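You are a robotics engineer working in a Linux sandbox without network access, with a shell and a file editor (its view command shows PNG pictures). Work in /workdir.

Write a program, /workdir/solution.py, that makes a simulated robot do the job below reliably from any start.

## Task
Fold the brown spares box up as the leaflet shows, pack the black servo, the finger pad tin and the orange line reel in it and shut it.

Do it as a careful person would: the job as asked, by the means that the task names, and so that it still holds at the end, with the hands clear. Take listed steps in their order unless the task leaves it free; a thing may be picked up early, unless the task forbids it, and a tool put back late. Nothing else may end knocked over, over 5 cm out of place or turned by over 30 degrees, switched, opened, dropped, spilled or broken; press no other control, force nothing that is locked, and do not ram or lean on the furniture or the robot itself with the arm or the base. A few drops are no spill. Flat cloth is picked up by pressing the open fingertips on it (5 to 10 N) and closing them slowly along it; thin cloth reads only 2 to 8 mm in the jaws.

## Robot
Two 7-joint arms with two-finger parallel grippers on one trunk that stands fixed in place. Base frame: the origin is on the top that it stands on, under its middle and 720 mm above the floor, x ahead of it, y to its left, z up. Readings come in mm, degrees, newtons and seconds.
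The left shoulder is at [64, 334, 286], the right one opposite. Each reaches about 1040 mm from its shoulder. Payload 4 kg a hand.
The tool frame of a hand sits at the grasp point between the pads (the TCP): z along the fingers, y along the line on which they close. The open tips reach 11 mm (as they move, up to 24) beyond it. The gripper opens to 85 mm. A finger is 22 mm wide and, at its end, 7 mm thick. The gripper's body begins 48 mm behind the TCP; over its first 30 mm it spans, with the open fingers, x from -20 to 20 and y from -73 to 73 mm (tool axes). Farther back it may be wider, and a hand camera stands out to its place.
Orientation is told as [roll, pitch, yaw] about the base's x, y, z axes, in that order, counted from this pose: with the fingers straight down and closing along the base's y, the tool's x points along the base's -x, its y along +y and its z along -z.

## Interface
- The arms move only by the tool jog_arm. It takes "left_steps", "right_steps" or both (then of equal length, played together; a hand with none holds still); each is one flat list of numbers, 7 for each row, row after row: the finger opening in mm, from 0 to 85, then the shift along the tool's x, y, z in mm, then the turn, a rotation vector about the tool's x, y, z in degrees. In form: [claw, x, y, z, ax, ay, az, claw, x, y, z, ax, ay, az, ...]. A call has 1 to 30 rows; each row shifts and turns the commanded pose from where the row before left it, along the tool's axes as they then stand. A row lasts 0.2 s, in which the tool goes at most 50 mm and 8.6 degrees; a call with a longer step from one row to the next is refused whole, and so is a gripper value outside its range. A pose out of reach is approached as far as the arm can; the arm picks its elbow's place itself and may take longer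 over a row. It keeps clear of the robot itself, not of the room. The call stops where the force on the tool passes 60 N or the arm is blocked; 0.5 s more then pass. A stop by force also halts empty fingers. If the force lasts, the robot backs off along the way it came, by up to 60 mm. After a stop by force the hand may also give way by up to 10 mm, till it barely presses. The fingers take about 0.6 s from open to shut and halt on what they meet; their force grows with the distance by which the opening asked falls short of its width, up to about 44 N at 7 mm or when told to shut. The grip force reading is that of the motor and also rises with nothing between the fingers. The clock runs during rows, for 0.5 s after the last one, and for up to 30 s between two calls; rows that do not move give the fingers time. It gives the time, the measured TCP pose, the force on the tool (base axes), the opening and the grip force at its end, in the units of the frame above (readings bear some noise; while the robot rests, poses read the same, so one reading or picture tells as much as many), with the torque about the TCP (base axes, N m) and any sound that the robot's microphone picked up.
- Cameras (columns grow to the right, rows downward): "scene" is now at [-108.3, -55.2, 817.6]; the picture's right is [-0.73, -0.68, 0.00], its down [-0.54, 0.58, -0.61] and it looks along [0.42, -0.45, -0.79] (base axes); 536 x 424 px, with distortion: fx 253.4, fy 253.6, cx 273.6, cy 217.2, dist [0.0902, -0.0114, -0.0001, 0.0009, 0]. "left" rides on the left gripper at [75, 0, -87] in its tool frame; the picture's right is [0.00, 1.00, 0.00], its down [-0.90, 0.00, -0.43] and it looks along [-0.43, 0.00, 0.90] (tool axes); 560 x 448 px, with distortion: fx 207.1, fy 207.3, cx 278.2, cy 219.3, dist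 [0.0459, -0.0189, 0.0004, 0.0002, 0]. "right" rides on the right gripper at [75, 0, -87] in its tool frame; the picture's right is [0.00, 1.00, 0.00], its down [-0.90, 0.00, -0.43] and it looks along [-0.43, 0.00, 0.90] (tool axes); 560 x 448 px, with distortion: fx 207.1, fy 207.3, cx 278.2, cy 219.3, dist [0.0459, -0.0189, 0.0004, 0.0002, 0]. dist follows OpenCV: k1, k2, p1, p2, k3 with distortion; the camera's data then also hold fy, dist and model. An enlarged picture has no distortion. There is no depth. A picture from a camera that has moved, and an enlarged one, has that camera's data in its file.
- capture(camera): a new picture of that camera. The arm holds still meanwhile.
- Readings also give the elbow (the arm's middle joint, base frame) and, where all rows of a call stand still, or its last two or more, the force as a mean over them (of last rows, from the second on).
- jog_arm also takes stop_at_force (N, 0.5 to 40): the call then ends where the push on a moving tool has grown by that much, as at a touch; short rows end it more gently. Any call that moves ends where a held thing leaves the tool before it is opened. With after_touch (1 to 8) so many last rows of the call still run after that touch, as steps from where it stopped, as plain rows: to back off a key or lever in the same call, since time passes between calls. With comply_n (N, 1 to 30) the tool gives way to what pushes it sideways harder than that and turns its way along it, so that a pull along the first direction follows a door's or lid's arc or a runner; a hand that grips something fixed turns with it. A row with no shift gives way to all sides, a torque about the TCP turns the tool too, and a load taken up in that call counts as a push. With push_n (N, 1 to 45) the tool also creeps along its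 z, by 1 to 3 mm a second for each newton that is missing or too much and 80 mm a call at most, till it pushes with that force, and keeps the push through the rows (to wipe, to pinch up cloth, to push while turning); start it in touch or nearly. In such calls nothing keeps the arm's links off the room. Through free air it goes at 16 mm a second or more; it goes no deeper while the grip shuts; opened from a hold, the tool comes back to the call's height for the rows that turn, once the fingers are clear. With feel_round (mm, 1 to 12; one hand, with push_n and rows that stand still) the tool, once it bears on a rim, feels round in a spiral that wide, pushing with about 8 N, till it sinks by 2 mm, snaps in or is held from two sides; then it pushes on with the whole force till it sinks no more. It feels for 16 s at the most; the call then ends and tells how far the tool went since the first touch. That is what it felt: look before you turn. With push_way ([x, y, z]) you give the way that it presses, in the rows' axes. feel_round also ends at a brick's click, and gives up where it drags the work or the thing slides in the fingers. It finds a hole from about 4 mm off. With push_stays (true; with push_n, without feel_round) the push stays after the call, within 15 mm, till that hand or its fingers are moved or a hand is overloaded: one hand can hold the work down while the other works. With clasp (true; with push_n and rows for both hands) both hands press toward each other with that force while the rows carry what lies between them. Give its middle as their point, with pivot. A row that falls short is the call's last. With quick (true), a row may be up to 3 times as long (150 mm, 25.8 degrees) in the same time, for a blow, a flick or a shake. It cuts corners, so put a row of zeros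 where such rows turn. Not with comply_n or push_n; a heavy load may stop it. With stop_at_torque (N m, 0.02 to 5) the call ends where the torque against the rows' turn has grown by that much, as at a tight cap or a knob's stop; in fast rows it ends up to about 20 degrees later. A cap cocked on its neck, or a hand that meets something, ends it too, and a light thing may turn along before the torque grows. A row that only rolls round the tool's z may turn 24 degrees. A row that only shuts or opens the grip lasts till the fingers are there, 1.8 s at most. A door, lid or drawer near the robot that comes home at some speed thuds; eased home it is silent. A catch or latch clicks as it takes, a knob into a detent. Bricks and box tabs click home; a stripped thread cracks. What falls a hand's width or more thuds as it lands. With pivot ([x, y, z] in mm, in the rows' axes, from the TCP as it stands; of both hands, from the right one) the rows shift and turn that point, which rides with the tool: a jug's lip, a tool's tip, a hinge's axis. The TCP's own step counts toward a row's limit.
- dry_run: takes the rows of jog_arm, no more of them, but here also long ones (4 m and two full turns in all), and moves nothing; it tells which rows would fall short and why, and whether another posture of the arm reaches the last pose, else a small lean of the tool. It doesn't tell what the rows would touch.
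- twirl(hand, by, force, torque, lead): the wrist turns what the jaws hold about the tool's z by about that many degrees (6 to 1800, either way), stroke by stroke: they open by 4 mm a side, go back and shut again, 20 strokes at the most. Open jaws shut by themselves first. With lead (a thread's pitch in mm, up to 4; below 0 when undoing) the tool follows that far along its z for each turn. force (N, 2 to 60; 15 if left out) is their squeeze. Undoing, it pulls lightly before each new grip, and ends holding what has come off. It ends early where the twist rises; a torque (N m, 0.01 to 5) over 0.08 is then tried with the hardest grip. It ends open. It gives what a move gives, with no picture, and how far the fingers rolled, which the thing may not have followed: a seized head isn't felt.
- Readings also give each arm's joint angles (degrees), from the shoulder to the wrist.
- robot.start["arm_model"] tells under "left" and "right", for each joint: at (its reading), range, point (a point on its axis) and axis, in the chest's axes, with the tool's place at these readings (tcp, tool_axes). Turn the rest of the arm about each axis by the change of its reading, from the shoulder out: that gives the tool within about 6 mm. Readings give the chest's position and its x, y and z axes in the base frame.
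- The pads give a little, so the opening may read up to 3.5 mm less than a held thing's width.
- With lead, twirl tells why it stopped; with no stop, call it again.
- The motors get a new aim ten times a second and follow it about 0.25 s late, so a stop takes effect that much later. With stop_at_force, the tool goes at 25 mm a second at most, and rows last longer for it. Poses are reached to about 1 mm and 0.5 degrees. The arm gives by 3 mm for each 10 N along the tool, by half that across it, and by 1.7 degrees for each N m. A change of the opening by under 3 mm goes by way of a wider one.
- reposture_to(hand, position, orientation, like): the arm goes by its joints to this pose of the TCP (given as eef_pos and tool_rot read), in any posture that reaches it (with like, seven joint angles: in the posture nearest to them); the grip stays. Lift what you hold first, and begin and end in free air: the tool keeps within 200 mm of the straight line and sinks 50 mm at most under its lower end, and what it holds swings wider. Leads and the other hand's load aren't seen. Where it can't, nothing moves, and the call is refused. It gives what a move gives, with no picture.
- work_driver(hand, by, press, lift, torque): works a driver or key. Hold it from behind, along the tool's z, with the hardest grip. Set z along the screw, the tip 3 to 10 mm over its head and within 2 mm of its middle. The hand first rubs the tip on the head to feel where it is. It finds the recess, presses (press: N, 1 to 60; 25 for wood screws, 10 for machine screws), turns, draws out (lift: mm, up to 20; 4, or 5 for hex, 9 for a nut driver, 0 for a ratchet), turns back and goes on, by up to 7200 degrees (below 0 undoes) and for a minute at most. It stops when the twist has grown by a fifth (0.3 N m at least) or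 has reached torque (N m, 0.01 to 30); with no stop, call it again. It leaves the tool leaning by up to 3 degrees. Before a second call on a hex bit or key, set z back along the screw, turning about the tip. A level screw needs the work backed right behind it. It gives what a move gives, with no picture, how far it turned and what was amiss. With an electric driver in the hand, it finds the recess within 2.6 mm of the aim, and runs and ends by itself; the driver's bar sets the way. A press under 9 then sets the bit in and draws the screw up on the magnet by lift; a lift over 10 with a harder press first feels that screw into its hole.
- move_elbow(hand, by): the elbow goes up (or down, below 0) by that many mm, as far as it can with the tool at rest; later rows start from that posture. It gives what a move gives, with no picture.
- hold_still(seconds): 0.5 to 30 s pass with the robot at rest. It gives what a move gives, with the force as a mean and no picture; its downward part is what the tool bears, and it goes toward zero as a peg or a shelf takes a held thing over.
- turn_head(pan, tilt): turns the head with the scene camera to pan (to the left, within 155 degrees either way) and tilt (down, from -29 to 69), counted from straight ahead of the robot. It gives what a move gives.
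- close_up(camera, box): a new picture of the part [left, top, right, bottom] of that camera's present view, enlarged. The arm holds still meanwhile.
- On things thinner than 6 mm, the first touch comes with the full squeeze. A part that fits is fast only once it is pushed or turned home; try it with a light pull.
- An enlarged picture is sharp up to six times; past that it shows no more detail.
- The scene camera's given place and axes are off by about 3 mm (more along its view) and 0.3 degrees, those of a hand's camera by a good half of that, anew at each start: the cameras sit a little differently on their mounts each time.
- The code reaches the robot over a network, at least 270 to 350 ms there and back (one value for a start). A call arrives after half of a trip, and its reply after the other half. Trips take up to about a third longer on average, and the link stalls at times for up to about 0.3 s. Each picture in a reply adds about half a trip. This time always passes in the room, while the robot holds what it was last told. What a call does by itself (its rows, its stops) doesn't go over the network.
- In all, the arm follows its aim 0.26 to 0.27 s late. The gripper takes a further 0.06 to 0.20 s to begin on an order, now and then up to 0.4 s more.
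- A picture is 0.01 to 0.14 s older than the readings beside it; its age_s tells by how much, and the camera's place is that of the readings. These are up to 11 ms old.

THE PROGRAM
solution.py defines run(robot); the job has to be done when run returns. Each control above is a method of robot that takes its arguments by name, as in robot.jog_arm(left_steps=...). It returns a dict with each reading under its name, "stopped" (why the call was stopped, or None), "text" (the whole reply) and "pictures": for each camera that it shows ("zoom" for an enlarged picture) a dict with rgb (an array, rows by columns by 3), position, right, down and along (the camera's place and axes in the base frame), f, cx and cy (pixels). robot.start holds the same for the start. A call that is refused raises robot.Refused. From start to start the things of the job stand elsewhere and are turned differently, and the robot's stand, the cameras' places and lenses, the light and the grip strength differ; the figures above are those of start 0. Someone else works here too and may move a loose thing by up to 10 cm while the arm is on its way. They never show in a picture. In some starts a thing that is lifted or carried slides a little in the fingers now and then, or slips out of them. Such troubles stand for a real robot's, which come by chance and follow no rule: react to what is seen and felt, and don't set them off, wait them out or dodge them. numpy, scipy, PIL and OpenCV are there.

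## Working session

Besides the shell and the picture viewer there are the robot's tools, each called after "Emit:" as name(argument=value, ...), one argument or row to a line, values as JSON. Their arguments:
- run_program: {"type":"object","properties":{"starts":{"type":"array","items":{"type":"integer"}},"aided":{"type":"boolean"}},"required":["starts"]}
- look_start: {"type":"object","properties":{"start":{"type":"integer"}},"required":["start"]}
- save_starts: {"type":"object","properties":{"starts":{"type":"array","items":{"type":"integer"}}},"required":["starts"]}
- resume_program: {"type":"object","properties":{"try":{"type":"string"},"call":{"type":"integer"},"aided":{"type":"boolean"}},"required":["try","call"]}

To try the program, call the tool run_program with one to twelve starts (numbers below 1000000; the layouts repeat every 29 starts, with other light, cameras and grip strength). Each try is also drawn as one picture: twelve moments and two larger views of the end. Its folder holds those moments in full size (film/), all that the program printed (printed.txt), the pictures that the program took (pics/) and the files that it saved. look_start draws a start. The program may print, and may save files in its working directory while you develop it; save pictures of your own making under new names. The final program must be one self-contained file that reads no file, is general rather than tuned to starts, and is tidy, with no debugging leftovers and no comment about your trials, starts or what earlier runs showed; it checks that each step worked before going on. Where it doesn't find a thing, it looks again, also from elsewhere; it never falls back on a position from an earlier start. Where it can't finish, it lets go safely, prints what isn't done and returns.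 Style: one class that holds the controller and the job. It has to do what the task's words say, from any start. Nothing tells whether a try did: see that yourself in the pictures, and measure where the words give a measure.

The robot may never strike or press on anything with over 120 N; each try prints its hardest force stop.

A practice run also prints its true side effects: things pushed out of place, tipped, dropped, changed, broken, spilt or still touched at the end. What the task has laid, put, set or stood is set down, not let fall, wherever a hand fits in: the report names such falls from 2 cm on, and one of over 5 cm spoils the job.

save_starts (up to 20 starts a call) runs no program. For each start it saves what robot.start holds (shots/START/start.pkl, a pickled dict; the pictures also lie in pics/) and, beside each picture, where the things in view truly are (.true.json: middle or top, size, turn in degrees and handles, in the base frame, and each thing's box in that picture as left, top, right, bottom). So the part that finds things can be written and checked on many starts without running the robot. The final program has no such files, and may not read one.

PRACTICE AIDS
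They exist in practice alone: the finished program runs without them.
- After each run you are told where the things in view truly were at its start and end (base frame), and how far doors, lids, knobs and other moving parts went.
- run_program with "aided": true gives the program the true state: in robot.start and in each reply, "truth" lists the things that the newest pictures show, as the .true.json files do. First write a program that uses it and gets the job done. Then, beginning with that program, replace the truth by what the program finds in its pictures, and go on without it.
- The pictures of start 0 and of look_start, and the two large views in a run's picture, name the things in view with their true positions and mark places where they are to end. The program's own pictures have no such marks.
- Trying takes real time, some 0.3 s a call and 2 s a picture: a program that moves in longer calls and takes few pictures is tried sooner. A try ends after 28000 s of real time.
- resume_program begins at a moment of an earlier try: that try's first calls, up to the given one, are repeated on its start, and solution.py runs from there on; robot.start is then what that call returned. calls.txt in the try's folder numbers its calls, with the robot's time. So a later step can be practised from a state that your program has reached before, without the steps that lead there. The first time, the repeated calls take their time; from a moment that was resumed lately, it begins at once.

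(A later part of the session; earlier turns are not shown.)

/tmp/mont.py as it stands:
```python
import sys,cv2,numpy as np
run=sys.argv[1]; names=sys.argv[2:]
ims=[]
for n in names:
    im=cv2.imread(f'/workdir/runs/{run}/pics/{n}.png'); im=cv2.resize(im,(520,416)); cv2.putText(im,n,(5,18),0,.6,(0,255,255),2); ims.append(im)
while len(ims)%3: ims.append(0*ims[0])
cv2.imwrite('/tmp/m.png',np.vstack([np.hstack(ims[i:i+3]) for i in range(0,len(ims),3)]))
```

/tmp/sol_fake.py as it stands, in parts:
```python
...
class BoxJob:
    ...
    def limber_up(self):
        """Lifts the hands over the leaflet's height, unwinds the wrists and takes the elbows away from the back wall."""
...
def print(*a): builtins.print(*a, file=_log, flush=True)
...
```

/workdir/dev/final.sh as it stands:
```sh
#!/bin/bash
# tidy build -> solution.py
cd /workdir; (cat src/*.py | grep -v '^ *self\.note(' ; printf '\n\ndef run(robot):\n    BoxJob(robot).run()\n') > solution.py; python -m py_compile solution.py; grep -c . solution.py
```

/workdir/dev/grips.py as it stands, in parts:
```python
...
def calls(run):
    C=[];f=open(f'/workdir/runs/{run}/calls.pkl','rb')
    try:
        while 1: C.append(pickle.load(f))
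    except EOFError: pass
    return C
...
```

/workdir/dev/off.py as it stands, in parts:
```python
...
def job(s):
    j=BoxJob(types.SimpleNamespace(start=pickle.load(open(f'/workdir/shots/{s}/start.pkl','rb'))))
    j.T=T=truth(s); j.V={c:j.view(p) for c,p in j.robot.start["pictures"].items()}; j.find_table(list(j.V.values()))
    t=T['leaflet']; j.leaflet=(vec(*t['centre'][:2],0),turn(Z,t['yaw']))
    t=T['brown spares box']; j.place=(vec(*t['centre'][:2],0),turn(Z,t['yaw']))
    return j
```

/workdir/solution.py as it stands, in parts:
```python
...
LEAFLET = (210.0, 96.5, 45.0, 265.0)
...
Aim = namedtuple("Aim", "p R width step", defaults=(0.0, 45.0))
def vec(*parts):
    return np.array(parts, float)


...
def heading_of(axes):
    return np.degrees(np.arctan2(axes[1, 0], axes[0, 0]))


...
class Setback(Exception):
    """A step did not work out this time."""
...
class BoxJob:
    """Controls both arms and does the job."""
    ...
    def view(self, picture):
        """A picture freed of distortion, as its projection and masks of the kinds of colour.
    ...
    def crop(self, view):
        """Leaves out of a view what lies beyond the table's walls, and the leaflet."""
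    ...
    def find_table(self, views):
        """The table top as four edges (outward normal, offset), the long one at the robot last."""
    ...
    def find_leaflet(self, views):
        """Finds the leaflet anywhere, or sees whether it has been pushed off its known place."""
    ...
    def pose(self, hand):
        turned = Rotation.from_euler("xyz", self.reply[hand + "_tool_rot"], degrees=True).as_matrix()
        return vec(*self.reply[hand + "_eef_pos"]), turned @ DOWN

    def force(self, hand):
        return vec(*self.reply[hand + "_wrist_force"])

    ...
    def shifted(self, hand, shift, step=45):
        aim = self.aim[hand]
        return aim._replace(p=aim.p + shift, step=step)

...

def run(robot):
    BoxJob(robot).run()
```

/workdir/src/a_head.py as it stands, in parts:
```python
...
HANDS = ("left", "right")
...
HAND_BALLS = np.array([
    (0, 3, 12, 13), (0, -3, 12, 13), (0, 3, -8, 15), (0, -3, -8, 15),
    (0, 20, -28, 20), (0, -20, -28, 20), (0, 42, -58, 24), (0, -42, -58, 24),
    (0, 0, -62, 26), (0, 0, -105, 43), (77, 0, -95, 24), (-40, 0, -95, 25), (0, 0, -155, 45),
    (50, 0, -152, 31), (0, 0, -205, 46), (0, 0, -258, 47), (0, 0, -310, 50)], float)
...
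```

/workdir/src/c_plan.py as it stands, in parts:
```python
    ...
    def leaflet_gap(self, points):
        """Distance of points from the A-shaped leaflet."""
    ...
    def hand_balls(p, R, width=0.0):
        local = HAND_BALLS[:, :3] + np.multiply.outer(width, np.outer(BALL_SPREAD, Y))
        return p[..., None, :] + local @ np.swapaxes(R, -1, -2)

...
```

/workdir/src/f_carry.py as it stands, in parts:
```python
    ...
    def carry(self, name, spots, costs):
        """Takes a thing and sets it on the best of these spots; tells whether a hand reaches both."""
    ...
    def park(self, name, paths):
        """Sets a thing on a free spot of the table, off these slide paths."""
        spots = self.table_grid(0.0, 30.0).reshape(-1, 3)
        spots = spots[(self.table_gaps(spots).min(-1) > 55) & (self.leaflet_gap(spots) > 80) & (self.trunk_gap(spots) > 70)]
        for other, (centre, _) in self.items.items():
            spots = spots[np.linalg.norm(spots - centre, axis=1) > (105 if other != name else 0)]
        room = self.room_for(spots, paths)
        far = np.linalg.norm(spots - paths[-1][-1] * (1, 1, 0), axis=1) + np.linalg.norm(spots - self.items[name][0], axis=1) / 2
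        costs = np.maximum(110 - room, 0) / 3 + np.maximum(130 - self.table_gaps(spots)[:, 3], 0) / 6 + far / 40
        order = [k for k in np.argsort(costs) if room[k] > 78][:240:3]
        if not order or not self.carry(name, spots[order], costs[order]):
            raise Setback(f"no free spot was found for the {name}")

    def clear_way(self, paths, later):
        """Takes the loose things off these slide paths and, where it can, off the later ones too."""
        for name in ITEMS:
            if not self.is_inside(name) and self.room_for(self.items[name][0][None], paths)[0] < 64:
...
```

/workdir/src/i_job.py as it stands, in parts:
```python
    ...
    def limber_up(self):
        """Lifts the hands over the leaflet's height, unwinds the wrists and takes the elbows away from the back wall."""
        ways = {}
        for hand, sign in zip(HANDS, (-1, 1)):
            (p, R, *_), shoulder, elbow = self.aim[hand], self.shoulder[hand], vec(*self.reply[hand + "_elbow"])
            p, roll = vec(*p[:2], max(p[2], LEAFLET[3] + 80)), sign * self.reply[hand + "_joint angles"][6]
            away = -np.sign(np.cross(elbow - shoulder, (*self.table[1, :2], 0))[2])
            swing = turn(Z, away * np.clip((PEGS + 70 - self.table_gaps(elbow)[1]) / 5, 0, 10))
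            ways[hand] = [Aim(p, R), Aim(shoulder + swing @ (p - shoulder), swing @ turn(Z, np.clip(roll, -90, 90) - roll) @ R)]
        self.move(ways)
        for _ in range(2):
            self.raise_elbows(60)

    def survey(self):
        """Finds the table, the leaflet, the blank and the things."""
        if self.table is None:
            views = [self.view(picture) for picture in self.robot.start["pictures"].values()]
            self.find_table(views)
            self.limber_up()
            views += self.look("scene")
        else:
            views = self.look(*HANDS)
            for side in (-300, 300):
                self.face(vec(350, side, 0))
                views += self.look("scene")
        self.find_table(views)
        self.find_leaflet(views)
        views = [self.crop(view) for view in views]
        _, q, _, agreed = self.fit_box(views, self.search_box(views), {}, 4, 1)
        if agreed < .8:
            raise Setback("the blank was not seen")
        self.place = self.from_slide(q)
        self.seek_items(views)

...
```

View /tmp/m.png

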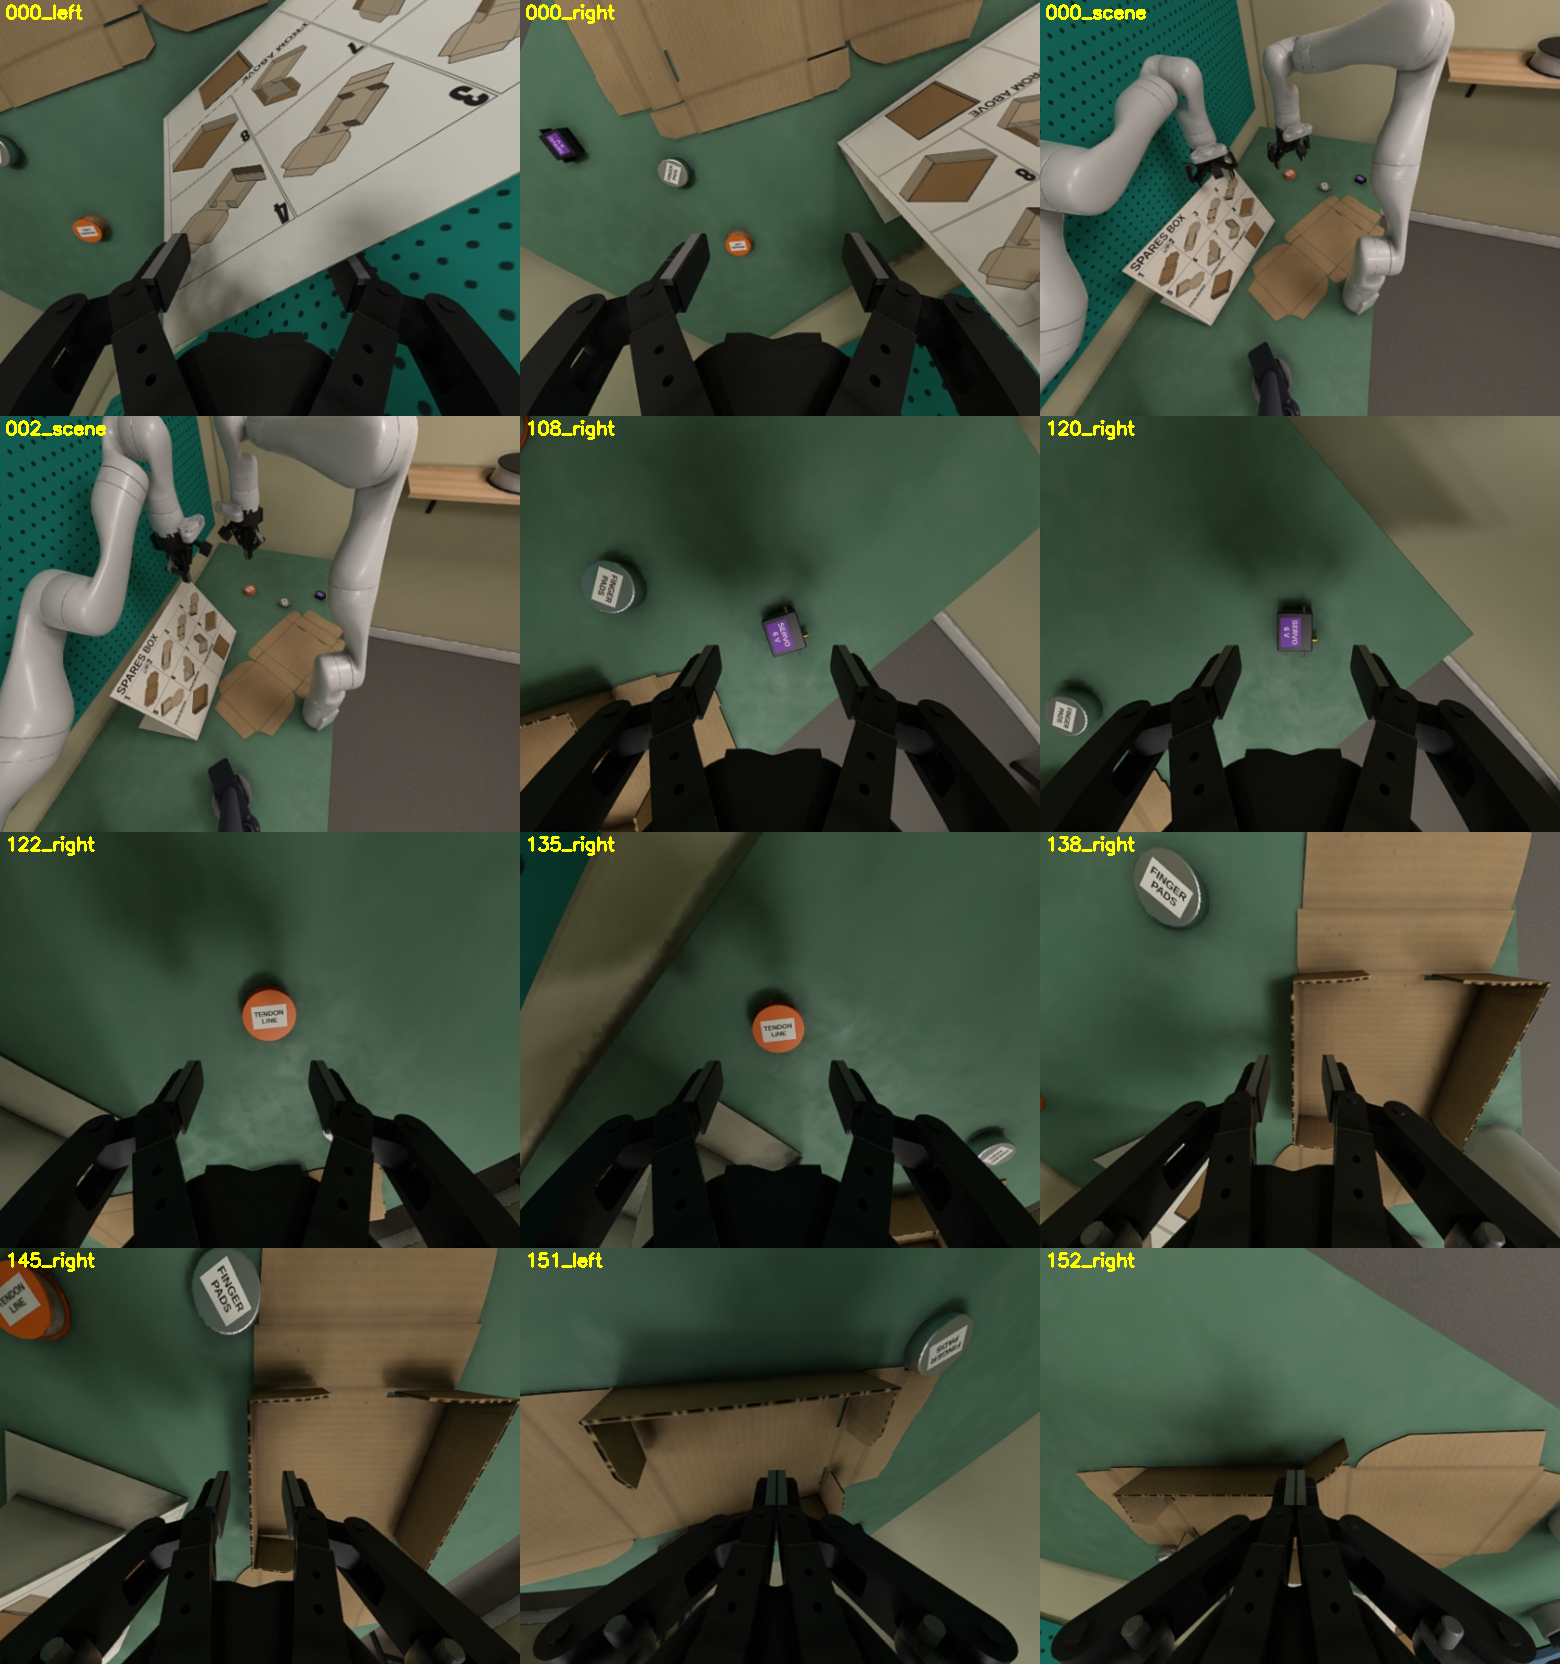

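```bash
cd /workdir && head -8 runs/079_start130/calls.txt; cat src/e_move.py
```

```text
1 3.4 s jog_arm
2 3.7 s capture
3 21.4 s jog_arm
4 24.4 s jog_arm
5 25.9 s move_elbow
6 28.8 s jog_arm
7 31.6 s jog_arm
8 34.4 s jog_arm

    # ------------------------------------------------------------------ moving

    def call(self, name, **arguments):
        reply = getattr(self.robot, name)(**arguments)
        self.reply = reply if "left_eef_pos" in reply else self.reply
        self.clicks += str(reply.get("heard")).count("click")
        self.bumped |= "passed its limit" in str(reply.get("stopped"))
        return reply

    def pose(self, hand):
        turned = Rotation.from_euler("xyz", self.reply[hand + "_tool_rot"], degrees=True).as_matrix()
        return vec(*self.reply[hand + "_eef_pos"]), turned @ DOWN

    def force(self, hand):
        return vec(*self.reply[hand + "_wrist_force"])

    def settle(self, hand, loaded=False):
        """After a move that was cut short, takes the measured pose as the aim, less what a loaded hand gives."""
        (p, R), force = self.pose(hand), self.force(hand)
        self.aim[hand] = Aim(p - self.give(hand) @ force if loaded and np.linalg.norm(force) > 4 else p, R, self.aim[hand].width)

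    def trim(self, hand):
        """Draws the aim of a hand that rests in free air toward its measured pose, so that no offset builds up."""
        off = self.pose(hand)[0] - self.aim[hand].p
        if np.linalg.norm(self.force(hand)) < 3.5:
            self.aim[hand] = self.shifted(hand, np.interp(np.linalg.norm(off), (3, 7), (.5, 1)) * off)

    def chain(self, hand, angles):
        """The TCP, the tool's axes, the joints' places and the Jacobian at these joint angles."""
        model = self.arm_model[hand]
        R, shift, points, axes = np.eye(3), self.chest, [], []
        for angle, at, point, axis in zip(angles, model["at"], np.array(model["point"]), np.array(model["axis"])):
            points.append(R @ point + shift)
            axes.append(R @ unit(axis))
            R = R @ turn(axis, angle - at)
            shift = points[-1] - R @ point
        p = R @ model["tcp"] + shift
        return p, R @ np.transpose(model["tool_axes"]), np.array(points), np.r_[np.cross(axes, p - points).T, np.transpose(axes)]

    def give(self, hand):
        """The matrix that tells how far a hand yields, where it now is, to a force on it."""
        _, R, _, J = self.chain(hand, self.reply[hand + "_joint angles"])
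        return 1e-6 * J[:3] @ J[:3].T + .16 * np.eye(3) + .12 * np.outer(R[:, 2], R[:, 2])

    def shifted(self, hand, shift, step=45):
        aim = self.aim[hand]
        return aim._replace(p=aim.p + shift, step=step)

    def rows(self, hand, way):
        """The rows that lead a hand through these aims, each with the aim that it reaches."""
        p, R = self.aim[hand][:2]
        rows = []
        for aim in way:
            twist = Rotation.from_matrix(R.T @ aim.R).as_rotvec()
            n = int(np.ceil(max(1, np.linalg.norm(aim.p - p) / aim.step, np.degrees(np.linalg.norm(twist)) / 8.4)))
            shift, part = (aim.p - p) / n, Rotation.from_rotvec(twist / n).as_matrix()
            for _ in range(n):
                row = [aim.width, *(shift @ R), *np.degrees(twist / n)]
                p, R = p + shift, R @ part
                rows.append((row, Aim(p, R, aim.width)))
        return rows

    def move(self, ways, **options):
        """Leads the hands through their lists of aims, together; tells whether they got through."""
        rows = {hand: self.rows(hand, way) for hand, way in ways.items()}
        count = max(map(len, rows.values()))
        for part in rows.values():
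            last = part[-1][1]
            part += [([last.width] + [0] * 6, last)] * (count - len(part))
        for first in range(0, count, 30):
            parts = {hand: part[first:first + 30] for hand, part in rows.items()}
            self.call("jog_arm", **options,
                      **{hand + "_steps": [float(x) for row, _ in part for x in row] for hand, part in parts.items()})
            self.aim.update({hand: part[-1][1] for hand, part in parts.items()})
            if self.reply["stopped"]:
                for hand in HANDS:
                    self.settle(hand)
                return False
            for short in filter(self.fell_short, rows):
                self.bar(short, self.aim[short])
                for hand in rows:
                    self.settle(hand, loaded=True)
                return False
        return True

    def bar(self, hand, aim):
        """Keeps later plans away from an aim that a hand could not get to."""
        self.barred.append((hand, aim.p - WRIST_TO_TCP * aim.R[:, 2]))
        self.scores.clear()

    def fell_short(self, hand):
        """Whether the last call could not bring a hand to its aim."""
        told = any(key.startswith(hand + " hand out of reach") and "short by" in str(value) for key, value in self.reply.items())
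        return told or np.linalg.norm(self.pose(hand)[0] - self.aim[hand].p) > 12 + 2 * np.linalg.norm(self.force(hand))

    def check_stop(self):
        if self.reply["stopped"]:
            raise Setback(f"a move ended early ({self.reply['stopped']})")

    def must_move(self, ways):
        if not self.move(ways):
            self.check_stop()
            raise Setback("a hand did not reach its aim")

    def slip_to(self, hand, aim):
        """Goes on to an aim also where the robot halts because the card has slid between the fingers."""
        for _ in range(9):
            if self.move({hand: [aim]}) or "held thing" not in str(self.reply["stopped"]):
                break
        self.check_stop()

    def polar(self, hand, aim):
        """A pose as bearing, distance and height of the wrist from the shoulder, heading and lean."""
        span = aim.p - WRIST_TO_TCP * aim.R[:, 2] - self.shoulder[hand]
        bearing = np.degrees(np.arctan2(span[1], span[0]))
        local = turn(Z, -bearing) @ aim.R
        lean = -unit(local[:2, 2]) * np.degrees(np.arccos(np.clip(-local[2, 2], -1, 1)))
        heading, roll = -heading_of(self.tool_turn(0.0, lean).T @ local), self.posture(hand, aim.p, aim.R)[2]
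        return vec(bearing, np.hypot(*span[:2]), span[2], roll + wrap(heading - roll), *lean)

    def from_polar(self, hand, q):
        flat = q.reshape(-1, 6)
        about = turn(Z, flat[:, 0])
        R = about @ self.tool_turn(flat[:, 3], flat[:, 4:])
        p = self.shoulder[hand] + about[..., 0] * flat[:, 1:2] + flat[:, 2:3] * Z + WRIST_TO_TCP * R[..., 2]
        return p.reshape(*q.shape[:-1], 3), R.reshape(*q.shape[:-1], 3, 3)

    def air_gaps(self, hand, p, R, width, *others):
        """The clearances of an arm in free air, one for each kind of obstacle, with the other arm at these aims.

        What is carried also keeps away from the table's open edge.
        """
        balls, ease = self.arm_shape(hand, p, R, width)
        gaps = [ease + 10, *self.room_gaps(hand, balls), balls[..., :4, 2].min(-1) - 40]
        if self.carries(hand):
            gaps.append(np.maximum(self.table_gaps(p)[..., 3] / 8 + 10, 9))
        if self.angles:
            gaps.append(self.card_gap((balls[..., :14, :] - self.place[0]) @ self.place[1], self.angles))
        gaps += [self.ball_gap(balls, self.arm_shape(OTHER[hand], *other[:3])[0]) - 8 for other in others]
        return np.stack(gaps, -1)

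    def arms_apart(self, hand, aim, other):
        return self.ball_gap(self.arm_shape(hand, *aim[:3])[0], self.arm_shape(OTHER[hand], *other[:3])[0])

    def route(self, hand, start, goal, other, wary):
        """Aims that lead a hand through free air to its goal, with that much more room to the other arm than to all else; or None."""
        a, b = self.polar(hand, start), self.polar(hand, goal)
        width = max(start.width, goal.width)
        ends = [self.air_gaps(hand, *aim[:2], width, other) for aim in (start, goal)]
        if ends[1].min() < -12 or self.arms_apart(hand, goal, other) < 2:
            return None
        t = np.linspace(0, 1, 25)
        rise = 5 * (np.abs(b - a) / (6, 45, 45, 8, 8, 8)).max() * t[:, None]
        enough = np.minimum(ends[0].min() + rise, ends[1].min() + rise[::-1]).clip(9, 22) + wary * np.eye(len(ends[0]))[-1]
        need = np.minimum(np.minimum(ends[0] + rise, ends[1] + rise[::-1]) - 3, enough)
        bumps = np.stack([np.interp(t, (0, .25, .75, 1), weights) for weights in ((0, 1, 0, 0), (0, 0, 1, 0))], 1)
        line, rng = a + t[:, None] * (b - a), np.random.default_rng(2)
        bend, best = np.zeros((1, 2, 6)), None
        for spread in (1, .6, 3, 1.5, .6, .3, 0):
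            q = line + bumps @ bend
            lack = np.maximum(need - self.air_gaps(hand, *self.from_polar(hand, q), width, other), 0).max((1, 2))
            cost = lack + (np.abs(np.diff(q, axis=1)) / (6, 45, 45, 8, 8, 8)).max(2).sum(1) / 3
            k = np.argmin(cost)
            best = (lack[k], q[k], bend[k])
            if lack[k] < 1:
                break
            noise = rng.normal(size=(120, 1, 6)) + .6 * rng.normal(size=(120, 2, 6))
            noise[0] = 0
            bend = bend[k] + spread * noise * (14, 60, 60, 25, 10, 10) * rng.uniform(.3, 1, (120, 1, 1))
        if best[0] > 14:
            return None
        q = best[1]
        effort = np.r_[0, np.cumsum(1e-6 + self.efforts(*self.from_polar(hand, q)))]
        marks = np.linspace(0, effort[-1], int(effort[-1]) + 2)[1:]
        p, R = self.from_polar(hand, np.stack([np.interp(marks, effort, column) for column in q.T], 1))
        return [Aim(*pose, goal.width, 49) for pose in zip(p, R)]

    def low_route(self, hand, start, goal, other, wary):
        """The same for a hand that carries a thing: slower, and as low as the room allows, so that a fall would do no harm."""
        level = self.carrying[2].p[2]
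        start = start._replace(p=vec(*start.p[:2], max(start.p[2], level + HIGH_LIFT)))
        way = self.route(hand, start, goal, other, wary)
        if way is None:
            return None
        p, R = (np.array([aim[k] for aim in [start] + way]) for k in (0, 1))
        crowded = np.any([np.linalg.norm((p - centre)[:, :2], axis=1) < 75 for centre, _ in self.items.values()], 0)
        drops = np.outer(np.maximum(p[:, 2] - level - LOW_LIFT - 14 * crowded, 0), np.linspace(0, 1, 6))
        gaps = np.delete(self.air_gaps(hand, p[:, None] - drops[..., None] * Z, R[:, None], 0.0, other), 5, -1)
        free = np.cumprod((gaps >= np.minimum(gaps[:, :1], 36) - 1).all(-1), 1)
        heights = maximum_filter1d(p[:, 2] - (drops * free).max(1), 3)
        return [Aim(vec(*point[:2], z), axes, 0.0, 30) for point, z, axes in zip(p, heights, R)]

    @staticmethod
    def efforts(p, R):
        """How many rows the stretches between these poses take."""
        angles = np.degrees(Rotation.from_matrix(np.swapaxes(R[:-1], 1, 2) @ R[1:]).magnitude())
        return np.maximum(np.linalg.norm(np.diff(p, axis=0), axis=1) / 44, angles / 7.8)

    def aside(self, hand, *others):
        """A pose out of the way for a hand, on its own side, with the other arm at these aims."""
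        q = np.array(list(itertools.product(np.arange(-96, 97, 12), (320, 400, 480), (170, 260, 330),
                                            (-70, 0, 70), [0], [0])), float)
        p, R = self.from_polar(hand, q)
        gap = self.air_gaps(hand, p, R, self.aim[hand].width, *others).min(-1)
        far = (np.abs(q - self.polar(hand, self.aim[hand])) / (6, 45, 45, 8, 8, 8)).max(1)
        apart = np.min([np.linalg.norm((p - other.p)[:, :2], axis=1) for other in others], 0)
        across = np.maximum(250 - p[:, 1] * np.sign(self.shoulder[hand][1]), 0)
        k = np.argmin(far / 2 + across / 12 - np.minimum(gap, 40) - np.minimum(apart, 350) / 12)
        return Aim(p[k], R[k], self.aim[hand].width)

    def plans(self, goals):
        """Orders of single moves that may bring the hands to their goals, the shortest first."""
        for order in itertools.permutations(goals):
            if len(order) == 2 or self.arms_apart(order[0], goals[order[0]], self.aim[OTHER[order[0]]]) > 70:
                yield [(hand, goals[hand]) for hand in order]
        for order in itertools.permutations(goals):
            hand, other = order[0], OTHER[order[0]]
            yield [(other, self.aside(other, self.aim[hand], goals[hand]))] + [(h, goals[h]) for h in order]
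        for order in itertools.permutations(goals):
            hand, other = order[0], OTHER[order[0]]
            away = self.aside(other, goals[hand])
            yield [(hand, self.aside(hand, self.aim[other], away)), (other, away)] + [(h, goals[h]) for h in order]

    def legs(self, goals, wary):
        """The moves, one hand at a time, that bring the hands to their goals; or None."""
        for plan in self.plans(goals):
            aims, legs = dict(self.aim), []
            for hand, goal in plan:
                way = (self.low_route if self.carries(hand) else self.route)(hand, aims[hand], goal, aims[OTHER[hand]], wary)
                if way is None:
                    break
                aims[hand] = way[-1]
                legs += [{hand: part} for part in self.portions(way)]
            else:
                return legs

    def bring(self, goals):
        """Brings one hand or both through free air to these aims; a hand that is in the way goes aside.

        Where an arm falls short, the elbows are put right and a wider way is tried.
        """
        known = len(self.barred)
        for wary in (25, 50):
            del self.barred[known:]
            legs = self.legs(goals, wary) or self.legs(goals, 0)
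            if not legs:
                for hand, goal in goals.items():
                    self.bar(hand, goal)
                break
            for leg in legs:
                through = self.move(leg)
                self.check_stop()
                self.raise_elbows(60 if through else 25)
                if not through:
                    break
            else:
                return
        raise Setback("no free way for the arms")

    @staticmethod
    def portions(way, most=14):
        count = -(-len(way) // most)
        return [way[k * len(way) // count:(k + 1) * len(way) // count] for k in range(count)]

    def raise_elbows(self, most):
        """Puts an elbow that has drifted farther than that back on top, where the clearances count on it."""
        for hand in HANDS:
            off = self.posture(hand, *self.pose(hand))[1] - self.reply[hand + "_elbow"]
            if np.linalg.norm(off) > most:
                self.call("move_elbow", hand=hand, by=float(off[2] + 30))

    def loaded(self, hand, aim, force, step=5):
        """The aim at which a hand that stands at this aim's pose bears that force; a stretched arm gets less."""
        beyond = self.give(hand) @ force
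        return aim._replace(p=aim.p - beyond * min(1, MOST_GIVE / (np.linalg.norm(beyond) + 1e-9)), step=step)

    def bear(self, hand, force):
        """The aim at which a hand that presses on the card comes to bear that force, or as much of it as its arm can."""
        give, p = self.give(hand), self.pose(hand)[0]
        beyond = p - self.aim[hand].p - give @ self.force(hand) + np.outer(np.linspace(1, .4, 25), give @ force)
        return self.aim[hand]._replace(p=p - beyond[np.argmax(np.linalg.norm(beyond, axis=1) < MOST_GIVE)], step=3)

    def press(self, hand, held, force):
        """The aims that bring a hand down on the card with that force."""
        return [held._replace(p=held.p + 6 * Z, step=30), self.loaded(hand, held, force * Z, 6)]

    def lift_off(self, *hands):
        """Lifts these hands straight up and clear, one after the other; the other way round if an arm is in the way."""
        tops = {hand: max(100, self.pose(hand)[0][2] + 55) for hand in hands}
        for order in (hands, hands[::-1]):
            ways, wait = {}, 0
            for hand in order:
                p = self.pose(hand)[0]
                ways[hand] = [self.aim[hand]] * wait + [self.aim[hand]._replace(p=vec(*p[:2], z), step=step)
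                                                        for z, step in ((p[2] + 10, 14), (tops[hand], 25))]
                wait = len(self.rows(hand, ways[hand]))
            if self.move(ways):
                return
        raise Setback("the hands could not be lifted clear")

    def pinch(self, hand, width=0.0):
        """Shuts the fingers on the card where they stand, or opens them that wide."""
        self.pinching = None if width else hand
        self.must_move({hand: [self.aim[hand]._replace(width=width)]})
```

Emit:
save_starts(
  starts=[130,135],
)

```text
shots/130: start.pkl, pics/000_scene.true.json, pics/000_right.true.json, pics/000_left.true.json
shots/135: start.pkl, pics/000_scene.true.json, pics/000_right.true.json, pics/000_left.true.json
```

```bash
cd /workdir && grep -n "def room_gaps" -A22 src/c_plan.py; grep -n "def leaflet_gap" -A16 src/c_plan.py; grep -n "def arm_shape" -A22 src/c_plan.py; cat > /tmp/t3.py <<'E'
import sys; sys.path.insert(0,'/workdir/dev')
from replay import *
for s in [130,135]+list(range(29)):
    j=job(s); calls=[]
    def move(ways,**k):
        calls.append(ways); 
    j.move=move; j.raise_elbows=lambda m:None
    j.limber_up(); out=[s]
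    for h in HANDS:
        rows=[j.aim[h]]+[a for _,a in j.rows(h,calls[0][h])]
        g=[]
        for a in rows:
            b=j.hand_balls(a.p,a.R,85.); g.append((j.leaflet_gap(b)-HAND_BALLS[:,3]).min())
        loc=(j.aim[h].p-j.leaflet[0])@j.leaflet[1]
        out.append(f'{h} loc {loc.round()} gap0 {g[0]:.0f} min {min(g):.0f}@{np.argmin(g)}/{len(g)}')
    print(*out,sep=' | ')
E
python /tmp/t3.py
```

```text
58:    def room_gaps(self, hand, balls):
59-        """Least distances of an arm from the leaflet, the trunk, the table top and the walls.
60-
61-        Fingertips that work at the table's level also have to be inside its open edge.
62-        """
63-        n = len(HAND_BALLS) + 4
64-        keep, edges = np.minimum(self.radii[:, None], self.table_gaps(self.shoulder[hand])[:3] - 40), self.table_gaps(balls)
65-        edges[..., 1] -= np.clip(1.5 * (balls[..., 2] - 420), 0, PEGS)
66-        return [(self.leaflet_gap(balls) - self.radii - 8).min(-1), (self.trunk_gap(balls[..., :n, :]) - self.radii[:n]).min(-1),
67-                np.minimum((balls[..., 4:, 2] - self.radii[4:]).min(-1), np.where(balls[..., 0, 2] < 20, edges[..., 0, 3], 99)),
68-                (edges[..., :3] - keep).min((-1, -2))]
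69-
70-    def room_gap(self, hand, balls):
71-        return np.minimum.reduce(self.room_gaps(hand, balls))
72-
73-    def ball_gap(self, a, b):
74-        """Least distance between two sets of arm balls."""
75-        n = a.shape[-2]
76-        square = dot(a, a)[..., :, None] + dot(b, b)[..., None, :] - 2 * a @ np.swapaxes(b, -1, -2)
77-        return (np.sqrt(np.maximum(square, 0)) - self.radii[:n, None] - self.radii[:n]).min((-1, -2))
78-
79-    @staticmethod
80-    def panel_frames(angles):
33:    def leaflet_gap(self, points):
34-        """Distance of points from the A-shaped leaflet."""
35-        half, foot, lean, top = LEAFLET
36-        local = (points - self.leaflet[0]) @ self.leaflet[1]
37-        y, z = np.abs(local[..., 1] - lean), local[..., 2]
38-        foot = np.where(local[..., 1] < lean, foot + lean, foot - lean)
39-        slope = np.hypot(foot, top)
40-        across = (y * top + (z - top) * foot) / slope
41-        beyond = np.maximum(((z - top) * top - y * foot) / slope, 0)
42-        side = np.where(beyond > 0, np.hypot(across, beyond), across)
43-        end = np.abs(local[..., 0]) - half
44-        return np.where((side > 0) & (end > 0), np.hypot(side, end), np.maximum(side, end))
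45-
46-    def trunk_gap(self, points):
47-        """Distance of points from the camera mast and the feet of both arms."""
48-        gaps = []
49-        for a, b, radius in self.posts:
22:    def arm_shape(self, hand, p, R, width=0.0):
23-        """Balls that fill the arm at these tool poses, and how far it is inside its joint ranges."""
24-        wrist, elbow, _, ease = self.posture(hand, p, R)
25-        for spot in (spot for arm, spot in self.barred if arm == hand):
26-            ease = np.minimum(ease, np.linalg.norm(wrist - spot, axis=-1) - 50)
27-        share = vec(.25, .5, .75, 1)[:, None]
28-        balls = np.concatenate([self.hand_balls(p, R, width),
29-                                wrist[..., None, :] + share * (elbow - wrist)[..., None, :],
30-                                elbow[..., None, :] + share[:3] * (self.shoulder[hand] - elbow)[..., None, :]], -2)
31-        return balls, ease
32-
33-    def leaflet_gap(self, points):
34-        """Distance of points from the A-shaped leaflet."""
35-        half, foot, lean, top = LEAFLET
36-        local = (points - self.leaflet[0]) @ self.leaflet[1]
37-        y, z = np.abs(local[..., 1] - lean), local[..., 2]
38-        foot = np.where(local[..., 1] < lean, foot + lean, foot - lean)
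39-        slope = np.hypot(foot, top)
40-        across = (y * top + (z - top) * foot) / slope
41-        beyond = np.maximum(((z - top) * top - y * foot) / slope, 0)
42-        side = np.where(beyond > 0, np.hypot(across, beyond), across)
43-        end = np.abs(local[..., 0]) - half
44-        return np.where((side > 0) & (end > 0), np.hypot(side, end), np.maximum(side, end))
130 | left loc [131.  44. 246.] gap0 -3 min -3@0/10 | right loc [ 306. -129.  246.] gap0 116 min 116@0/13
135 | left loc [-58.  45. 291.] gap0 17 min 17@0/9 | right loc [ 313. -627.  244.] gap0 545 min 545@0/6
0 | left loc [-165.  -52.  286.] gap0 48 min 48@0/8 | right loc [ 240. -704.  244.] gap0 604 min 604@0/5
1 | left loc [ 208. -143.  234.] gap0 134 min 134@0/9 | right loc [753. -40. 278.] gap0 474 min 474@0/9
2 | left loc [137. -85. 284.] gap0 102 min 102@0/9 | right loc [529. -73. 272.] gap0 266 min 266@0/10
3 | left loc [-160.    4.  241.] gap0 6 min 6@0/11 | right loc [330. -42. 257.] gap0 86 min 86@0/9
4 | left loc [-37. -29. 276.] gap0 19 min 19@0/8 | right loc [ 248. -744.  245.] gap0 634 min 634@0/5
5 | left loc [138. -35. 306.] gap0 67 min 67@8/9 | right loc [614.  -6. 291.] gap0 335 min 335@0/11
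6 | left loc [ 72.  -2. 319.] gap0 32 min 32@0/8 | right loc [ 480. -680.  244.] gap0 627 min 627@0/5
7 | left loc [-48. -53. 298.] gap0 58 min 58@0/7 | right loc [ 282. -163.  244.] gap0 134 min 134@0/11
8 | left loc [-37. -94. 288.] gap0 113 min 110@9/10 | right loc [402. -56. 329.] gap0 169 min 169@0/9
9 | left loc [ 158. -124.  280.] gap0 135 min 135@0/9 | right loc [609. -21. 247.] gap0 327 min 327@0/10
10 | left loc [-106.  -46.  283.] gap0 44 min 44@0/8 | right loc [ 224. -162.  244.] gap0 128 min 128@0/13
11 | left loc [  55. -105.  343.] gap0 120 min 120@0/6 | right loc [ 400. -743.  244.] gap0 656 min 656@0/5
12 | left loc [152.  -9. 285.] gap0 9 min 9@0/7 | right loc [ 301. -226.  244.] gap0 190 min 190@0/13
13 | left loc [107. -57. 308.] gap0 91 min 82@7/8 | right loc [482. -51. 325.] gap0 231 min 231@0/8
14 | left loc [ 70. -13. 342.] gap0 59 min 59@0/9 | right loc [ 306. -128.  244.] gap0 115 min 115@0/12
15 | left loc [  4. -75. 250.] gap0 52 min 52@0/9 | right loc [ 309. -204.  250.] gap0 177 min 177@0/10
16 | left loc [ 93.  27. 325.] gap0 37 min 37@0/9 | right loc [ 555. -129.  263.] gap0 310 min 310@0/10
17 | left loc [-212.  -71.  308.] gap0 105 min 97@7/8 | right loc [ 333. -166.  328.] gap0 210 min 197@7/8
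18 | left loc [-104.  -56.  245.] gap0 33 min 33@0/8 | right loc [ 323. -695.  245.] gap0 602 min 602@0/6
19 | left loc [-177.  -72.  239.] gap0 49 min 49@0/8 | right loc [ 122. -132.  244.] gap0 104 min 104@0/13
20 | left loc [-55. -97. 302.] gap0 123 min 111@8/9 | right loc [419. -24. 309.] gap0 161 min 161@0/9
21 | left loc [103. -48. 336.] gap0 93 min 77@8/9 | right loc [408. -84. 305.] gap0 178 min 178@0/9
22 | left loc [-92.  47. 332.] gap0 49 min 49@0/8 | right loc [  98. -182.  244.] gap0 145 min 145@0/10
23 | left loc [  84. -138.  278.] gap0 146 min 146@0/9 | right loc [451.   3. 252.] gap0 169 min 169@0/12
24 | left loc [ 86. -70. 341.] gap0 91 min 91@0/6 | right loc [ 362. -169.  244.] gap0 171 min 171@0/13
25 | left loc [-119.  116.  249.] gap0 51 min 51@0/10 | right loc [310.   2. 257.] gap0 43 min 43@0/10
26 | left loc [ 59.  35. 312.] gap0 29 min 29@0/7 | right loc [ 207. -166.  244.] gap0 130 min 130@0/12
27 | left loc [-54. -38. 245.] gap0 16 min 16@0/8 | right loc [ 256. -173.  245.] gap0 136 min 136@0/12
28 | left loc [-19. -32. 279.] gap0 30 min 30@0/8 | right loc [ 287. -133.  244.] gap0 110 min 110@0/14
```

```bash
cd /workdir && python - <<'E'
s=open('old/final_079.py').read()
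s=s[:s.rindex('def run(robot)')]+'''
def run(robot):
    j=BoxJob(robot); j.find_table([j.view(p) for p in robot.start["pictures"].values()])
    def tell(tag):
        r=robot.capture(camera="scene"); t=r["truth"]
        t=[x for x in (t if isinstance(t,list) else sum(t.values(),[])) if "leaflet" in str(x)]
        print(tag, r["time"] if "time" in r else "", j.pose("left")[0].round(), j.force("left").round(1), str(t)[:230])
    tell("start"); robot.hold_still(seconds=2); tell("rest")
    ways={}; move=j.move; j.move=ways.update; j.raise_elbows=lambda m:None; j.limber_up()
    move({h:w[:1] for h,w in ways.items()}); tell("lifted")
    move({h:w[1:] for h,w in ways.items()}); tell("swung")
'''
open('solution.py','w').write(s)
E
python /tmp/mont.py 079_start135 000_scene 002_scene 000_left; ls runs/079_start135/pics | head -8
```

```text
000_left.json
000_left.png
000_right.json
000_right.png
000_scene.json
000_scene.png
002_scene.json
002_scene.png
```

Emit:
run_program(
  starts=[130],
  aided=true,
)

```text
start 130: the program ran to its end; ended at 9 s after 7 calls; force stops 0; side effects: none; picture: runs/081_start130/film.png
truly, at the start (base frame, mm): brown spares box middle [296.0, -409.0, 2.0], turned 15.0 degrees; black servo middle [473.0, -679.0, 10.0], turned -162.0 degrees; brown spares box inside top [295.0, -407.0, 3.0], turned 15.0 degrees; finger pad tin middle [517.0, -510.0, 10.0], turned 157.0 degrees; orange line reel middle [667.0, -415.0, 10.0], turned -84.0 degrees; leaflet middle [423.0, -12.0, 133.0], turned -54.0 degrees; brown spares box right side middle [408.0, -378.0, 2.0], turned to 0.0 degrees (shut 90.0, open 0.0); brown spares box right back ear middle [375.0, -261.0, 2.0], turned to 0.0 degrees (shut 90.0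, open 0.0); brown spares box right front ear middle [440.0, -496.0, 2.0], turned to -0.0 degrees (shut 90.0, open 0.0); brown spares box right lid wing middle [334.0, -148.0, 2.0], turned to 0.0 degrees (shut 90.0, open 0.0); brown spares box back wall middle [263.0, -292.0, 2.0], turned to -0.0 degrees (shut 90.0, open 0.0); brown spares box front wall middle [328.0, -526.0, 2.0], turned to -0.0 degrees (shut 90.0, open 0.0); brown spares box wall top middle [335.0, -552.0, 2.0], turned to -0.0 degrees (shut 90.0, open 0.0); brown spares box inner wall middle [342.0, -579.0, 2.0], turned to 0.0 degrees (shut 90.0, open 0.0); brown spares box lid middle [233.0, -180.0, 2.0], turned to 0.0 degrees (shut 90.0, open 0.0); brown spares box left side middle [184.0, -439.0, 2.0], turned to 0.0 degrees (shut 90.0, open 0.0)
truly, at the end (base frame, mm): brown spares box middle [296.0, -409.0, 2.0], turned 15.0 degrees; black servo middle [473.0, -679.0, 10.0], turned -162.0 degrees; brown spares box inside top [295.0, -407.0, 3.0], turned 15.0 degrees; finger pad tin middle [517.0, -510.0, 10.0], turned 157.0 degrees; orange line reel middle [667.0, -415.0, 10.0], turned -84.0 degrees; leaflet middle [420.0, -18.0, 133.0], turned -55.0 degrees; brown spares box right side middle [408.0, -378.0, 2.0], turned to 0.0 degrees (shut 90.0, open 0.0); brown spares box right back ear middle [375.0, -261.0, 2.0], turned to 0.0 degrees (shut 90.0, open 0.0); brown spares box right lid wing middle [334.0, -148.0, 2.0], turned to 0.0 degrees (shut 90.0, open 0.0); brown spares box right front ear middle [440.0, -496.0, 2.0], turned to -0.0 degrees (shut 90.0, open 0.0); brown spares box back wall middle [263.0, -292.0, 2.0], turned to -0.0 degrees (shut 90.0, open 0.0); brown spares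 box front wall middle [328.0, -526.0, 2.0], turned to -0.0 degrees (shut 90.0, open 0.0); brown spares box lid middle [233.0, -180.0, 2.0], turned to 0.0 degrees (shut 90.0, open 0.0); brown spares box wall top middle [335.0, -552.0, 2.0], turned to -0.0 degrees (shut 90.0, open 0.0); brown spares box inner wall middle [342.0, -579.0, 2.0], turned to 0.0 degrees (shut 90.0, open 0.0)
truly, parts that move: brown spares box right side turns from 90 (shut) to 0 (open) degrees: 0 at the start, 0 to 0 on the way, 0 at the end; brown spares box right back ear turns from 90 (shut) to 0 (open) degrees: 0 at the start, 0 to 0 on the way, 0 at the end; brown spares box right front ear turns from 90 (shut) to 0 (open) degrees: -0 at the start, -0 to -0 on the way, -0 at the end; brown spares box right lid wing turns from 90 (shut) to 0 (open) degrees: 0 at the start, 0 to 0 on the way, 0 at the end; brown spares box back wall turns from 90 (shut) to 0 (open) degrees: -0 at the start, -0 to -0 on the way, -0 at the end; brown spares box front wall turns from 90 (shut) to 0 (open) degrees: -0 at the start, -0 to -0 on the way, -0 at the end; brown spares box wall top turns from 90 (shut) to 0 (open) degrees: -0 at the start, -0 to -0 on the way, -0 at the end; brown spares box inner wall turns from 90 (shut) to 0 (open) degrees: 0 at the start, 0 to 0 on the way, 0 at the end
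start  [536. -92. 246.] [-0.1  0.   0.8] [{'name': 'leaflet', 'centre': [423.0, -12.0, 133.0], 'size': [420.0, 193.0, 265.0], 'yaw': -54.0, 'tilt': 0, 'foot_top_z': [0.0, 265.0]}]
rest  [536. -92. 246.] [-0.1  0.   0.8] [{'name': 'leaflet', 'centre': [423.0, -12.0, 133.0], 'size': [420.0, 193.0, 265.0], 'yaw': -54.0, 'tilt': 0, 'foot_top_z': [0.0, 265.0]}]
lifted  [533. -91. 347.] [-0.3  0.  -0.7] [{'name': 'leaflet', 'centre': [420.0, -18.0, 133.0], 'size': [420.0, 193.0, 265.0], 'yaw': -55.0, 'tilt': 0, 'foot_top_z': [0.0, 265.0]}]
swung  [ 497. -129.  344.] [ 0.3 -0.1 -0.1] [{'name': 'leaflet', 'centre': [420.0, -18.0, 133.0], 'size': [420.0, 193.0, 265.0], 'yaw': -55.0, 'tilt': 0, 'foot_top_z': [0.0, 265.0]}]
```

```bash
cd /workdir && cp old/final_079.py solution.py
```

```text
(no output)
```

```bash
cd /workdir && python - <<'E'
import sys
sys.path.insert(0,'dev'); from ed import sub
sub('src/i_job.py','''            (p, R, *_), shoulder, elbow = self.aim[hand], self.shoulder[hand], vec(*self.reply[hand + "_elbow"])
            p, roll = vec(*p[:2], max(p[2], LEAFLET[3] + 80)), sign * self.reply[hand + "_joint angles"][6]
''','''            (p, R, *_), shoulder, elbow = self.aim[hand], self.shoulder[hand], vec(*self.reply[hand + "_elbow"])
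            roll = sign * self.reply[hand + "_joint angles"][6]
''','''        ways = {}
        for hand, sign in zip(HANDS, (-1, 1)):''','''        self.move({hand: [self.shifted(hand, max(LEAFLET[3] + 80 - aim.p[2], 0) * Z, 8)] for hand, aim in self.aim.items()})
        ways = {}
        for hand, sign in zip(HANDS, (-1, 1)):''',
'''ways[hand] = [Aim(p, R), Aim(shoulder''','''ways[hand] = [Aim(shoulder''',
'''        views = [self.crop(view) for view in views]
        _, q''','''        latest, views = views[-1:], [self.crop(view) for view in views]
        self.find_leaflet(latest)
        views = [self.crop(view) for view in views]
        _, q''')
sub('src/f_carry.py','''        if not order or not self.carry(name, spots[order], costs[order]):
            raise Setback(f"no free spot was found for the {name}")
''','''        if not order or not self.carry(name, spots[order], costs[order]):
            if len(paths) == 1:
                del self.items[name]
                self.bumped = True
            raise Setback(f"no hand reaches both the {name} and a free spot")
''','''        """Sets a thing on a free spot of the table, off these slide paths."""''',
'''        """Sets a thing on a free spot of the table, off these slide paths.

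        If that fails even for a single path, the thing and the leaflet will be looked for anew.
        """''')
E
bash dev/final.sh; cp solution.py /tmp/cand.py; python - <<'E'
s=open('/tmp/cand.py').read()
s=s[:s.rindex('def run(robot)')]+'''
def run(robot):
    j=BoxJob(robot); f=j.find_leaflet
    def fl(v):
        f(v); print("leaflet",j.leaflet[0].round(),round(heading_of(j.leaflet[1])),end=" | ")
    j.find_leaflet=fl; j.survey(); print({n:v[0].round() for n,v in j.items.items()})
'''
open('solution.py','w').write(s)
E
```

```text
1780
```

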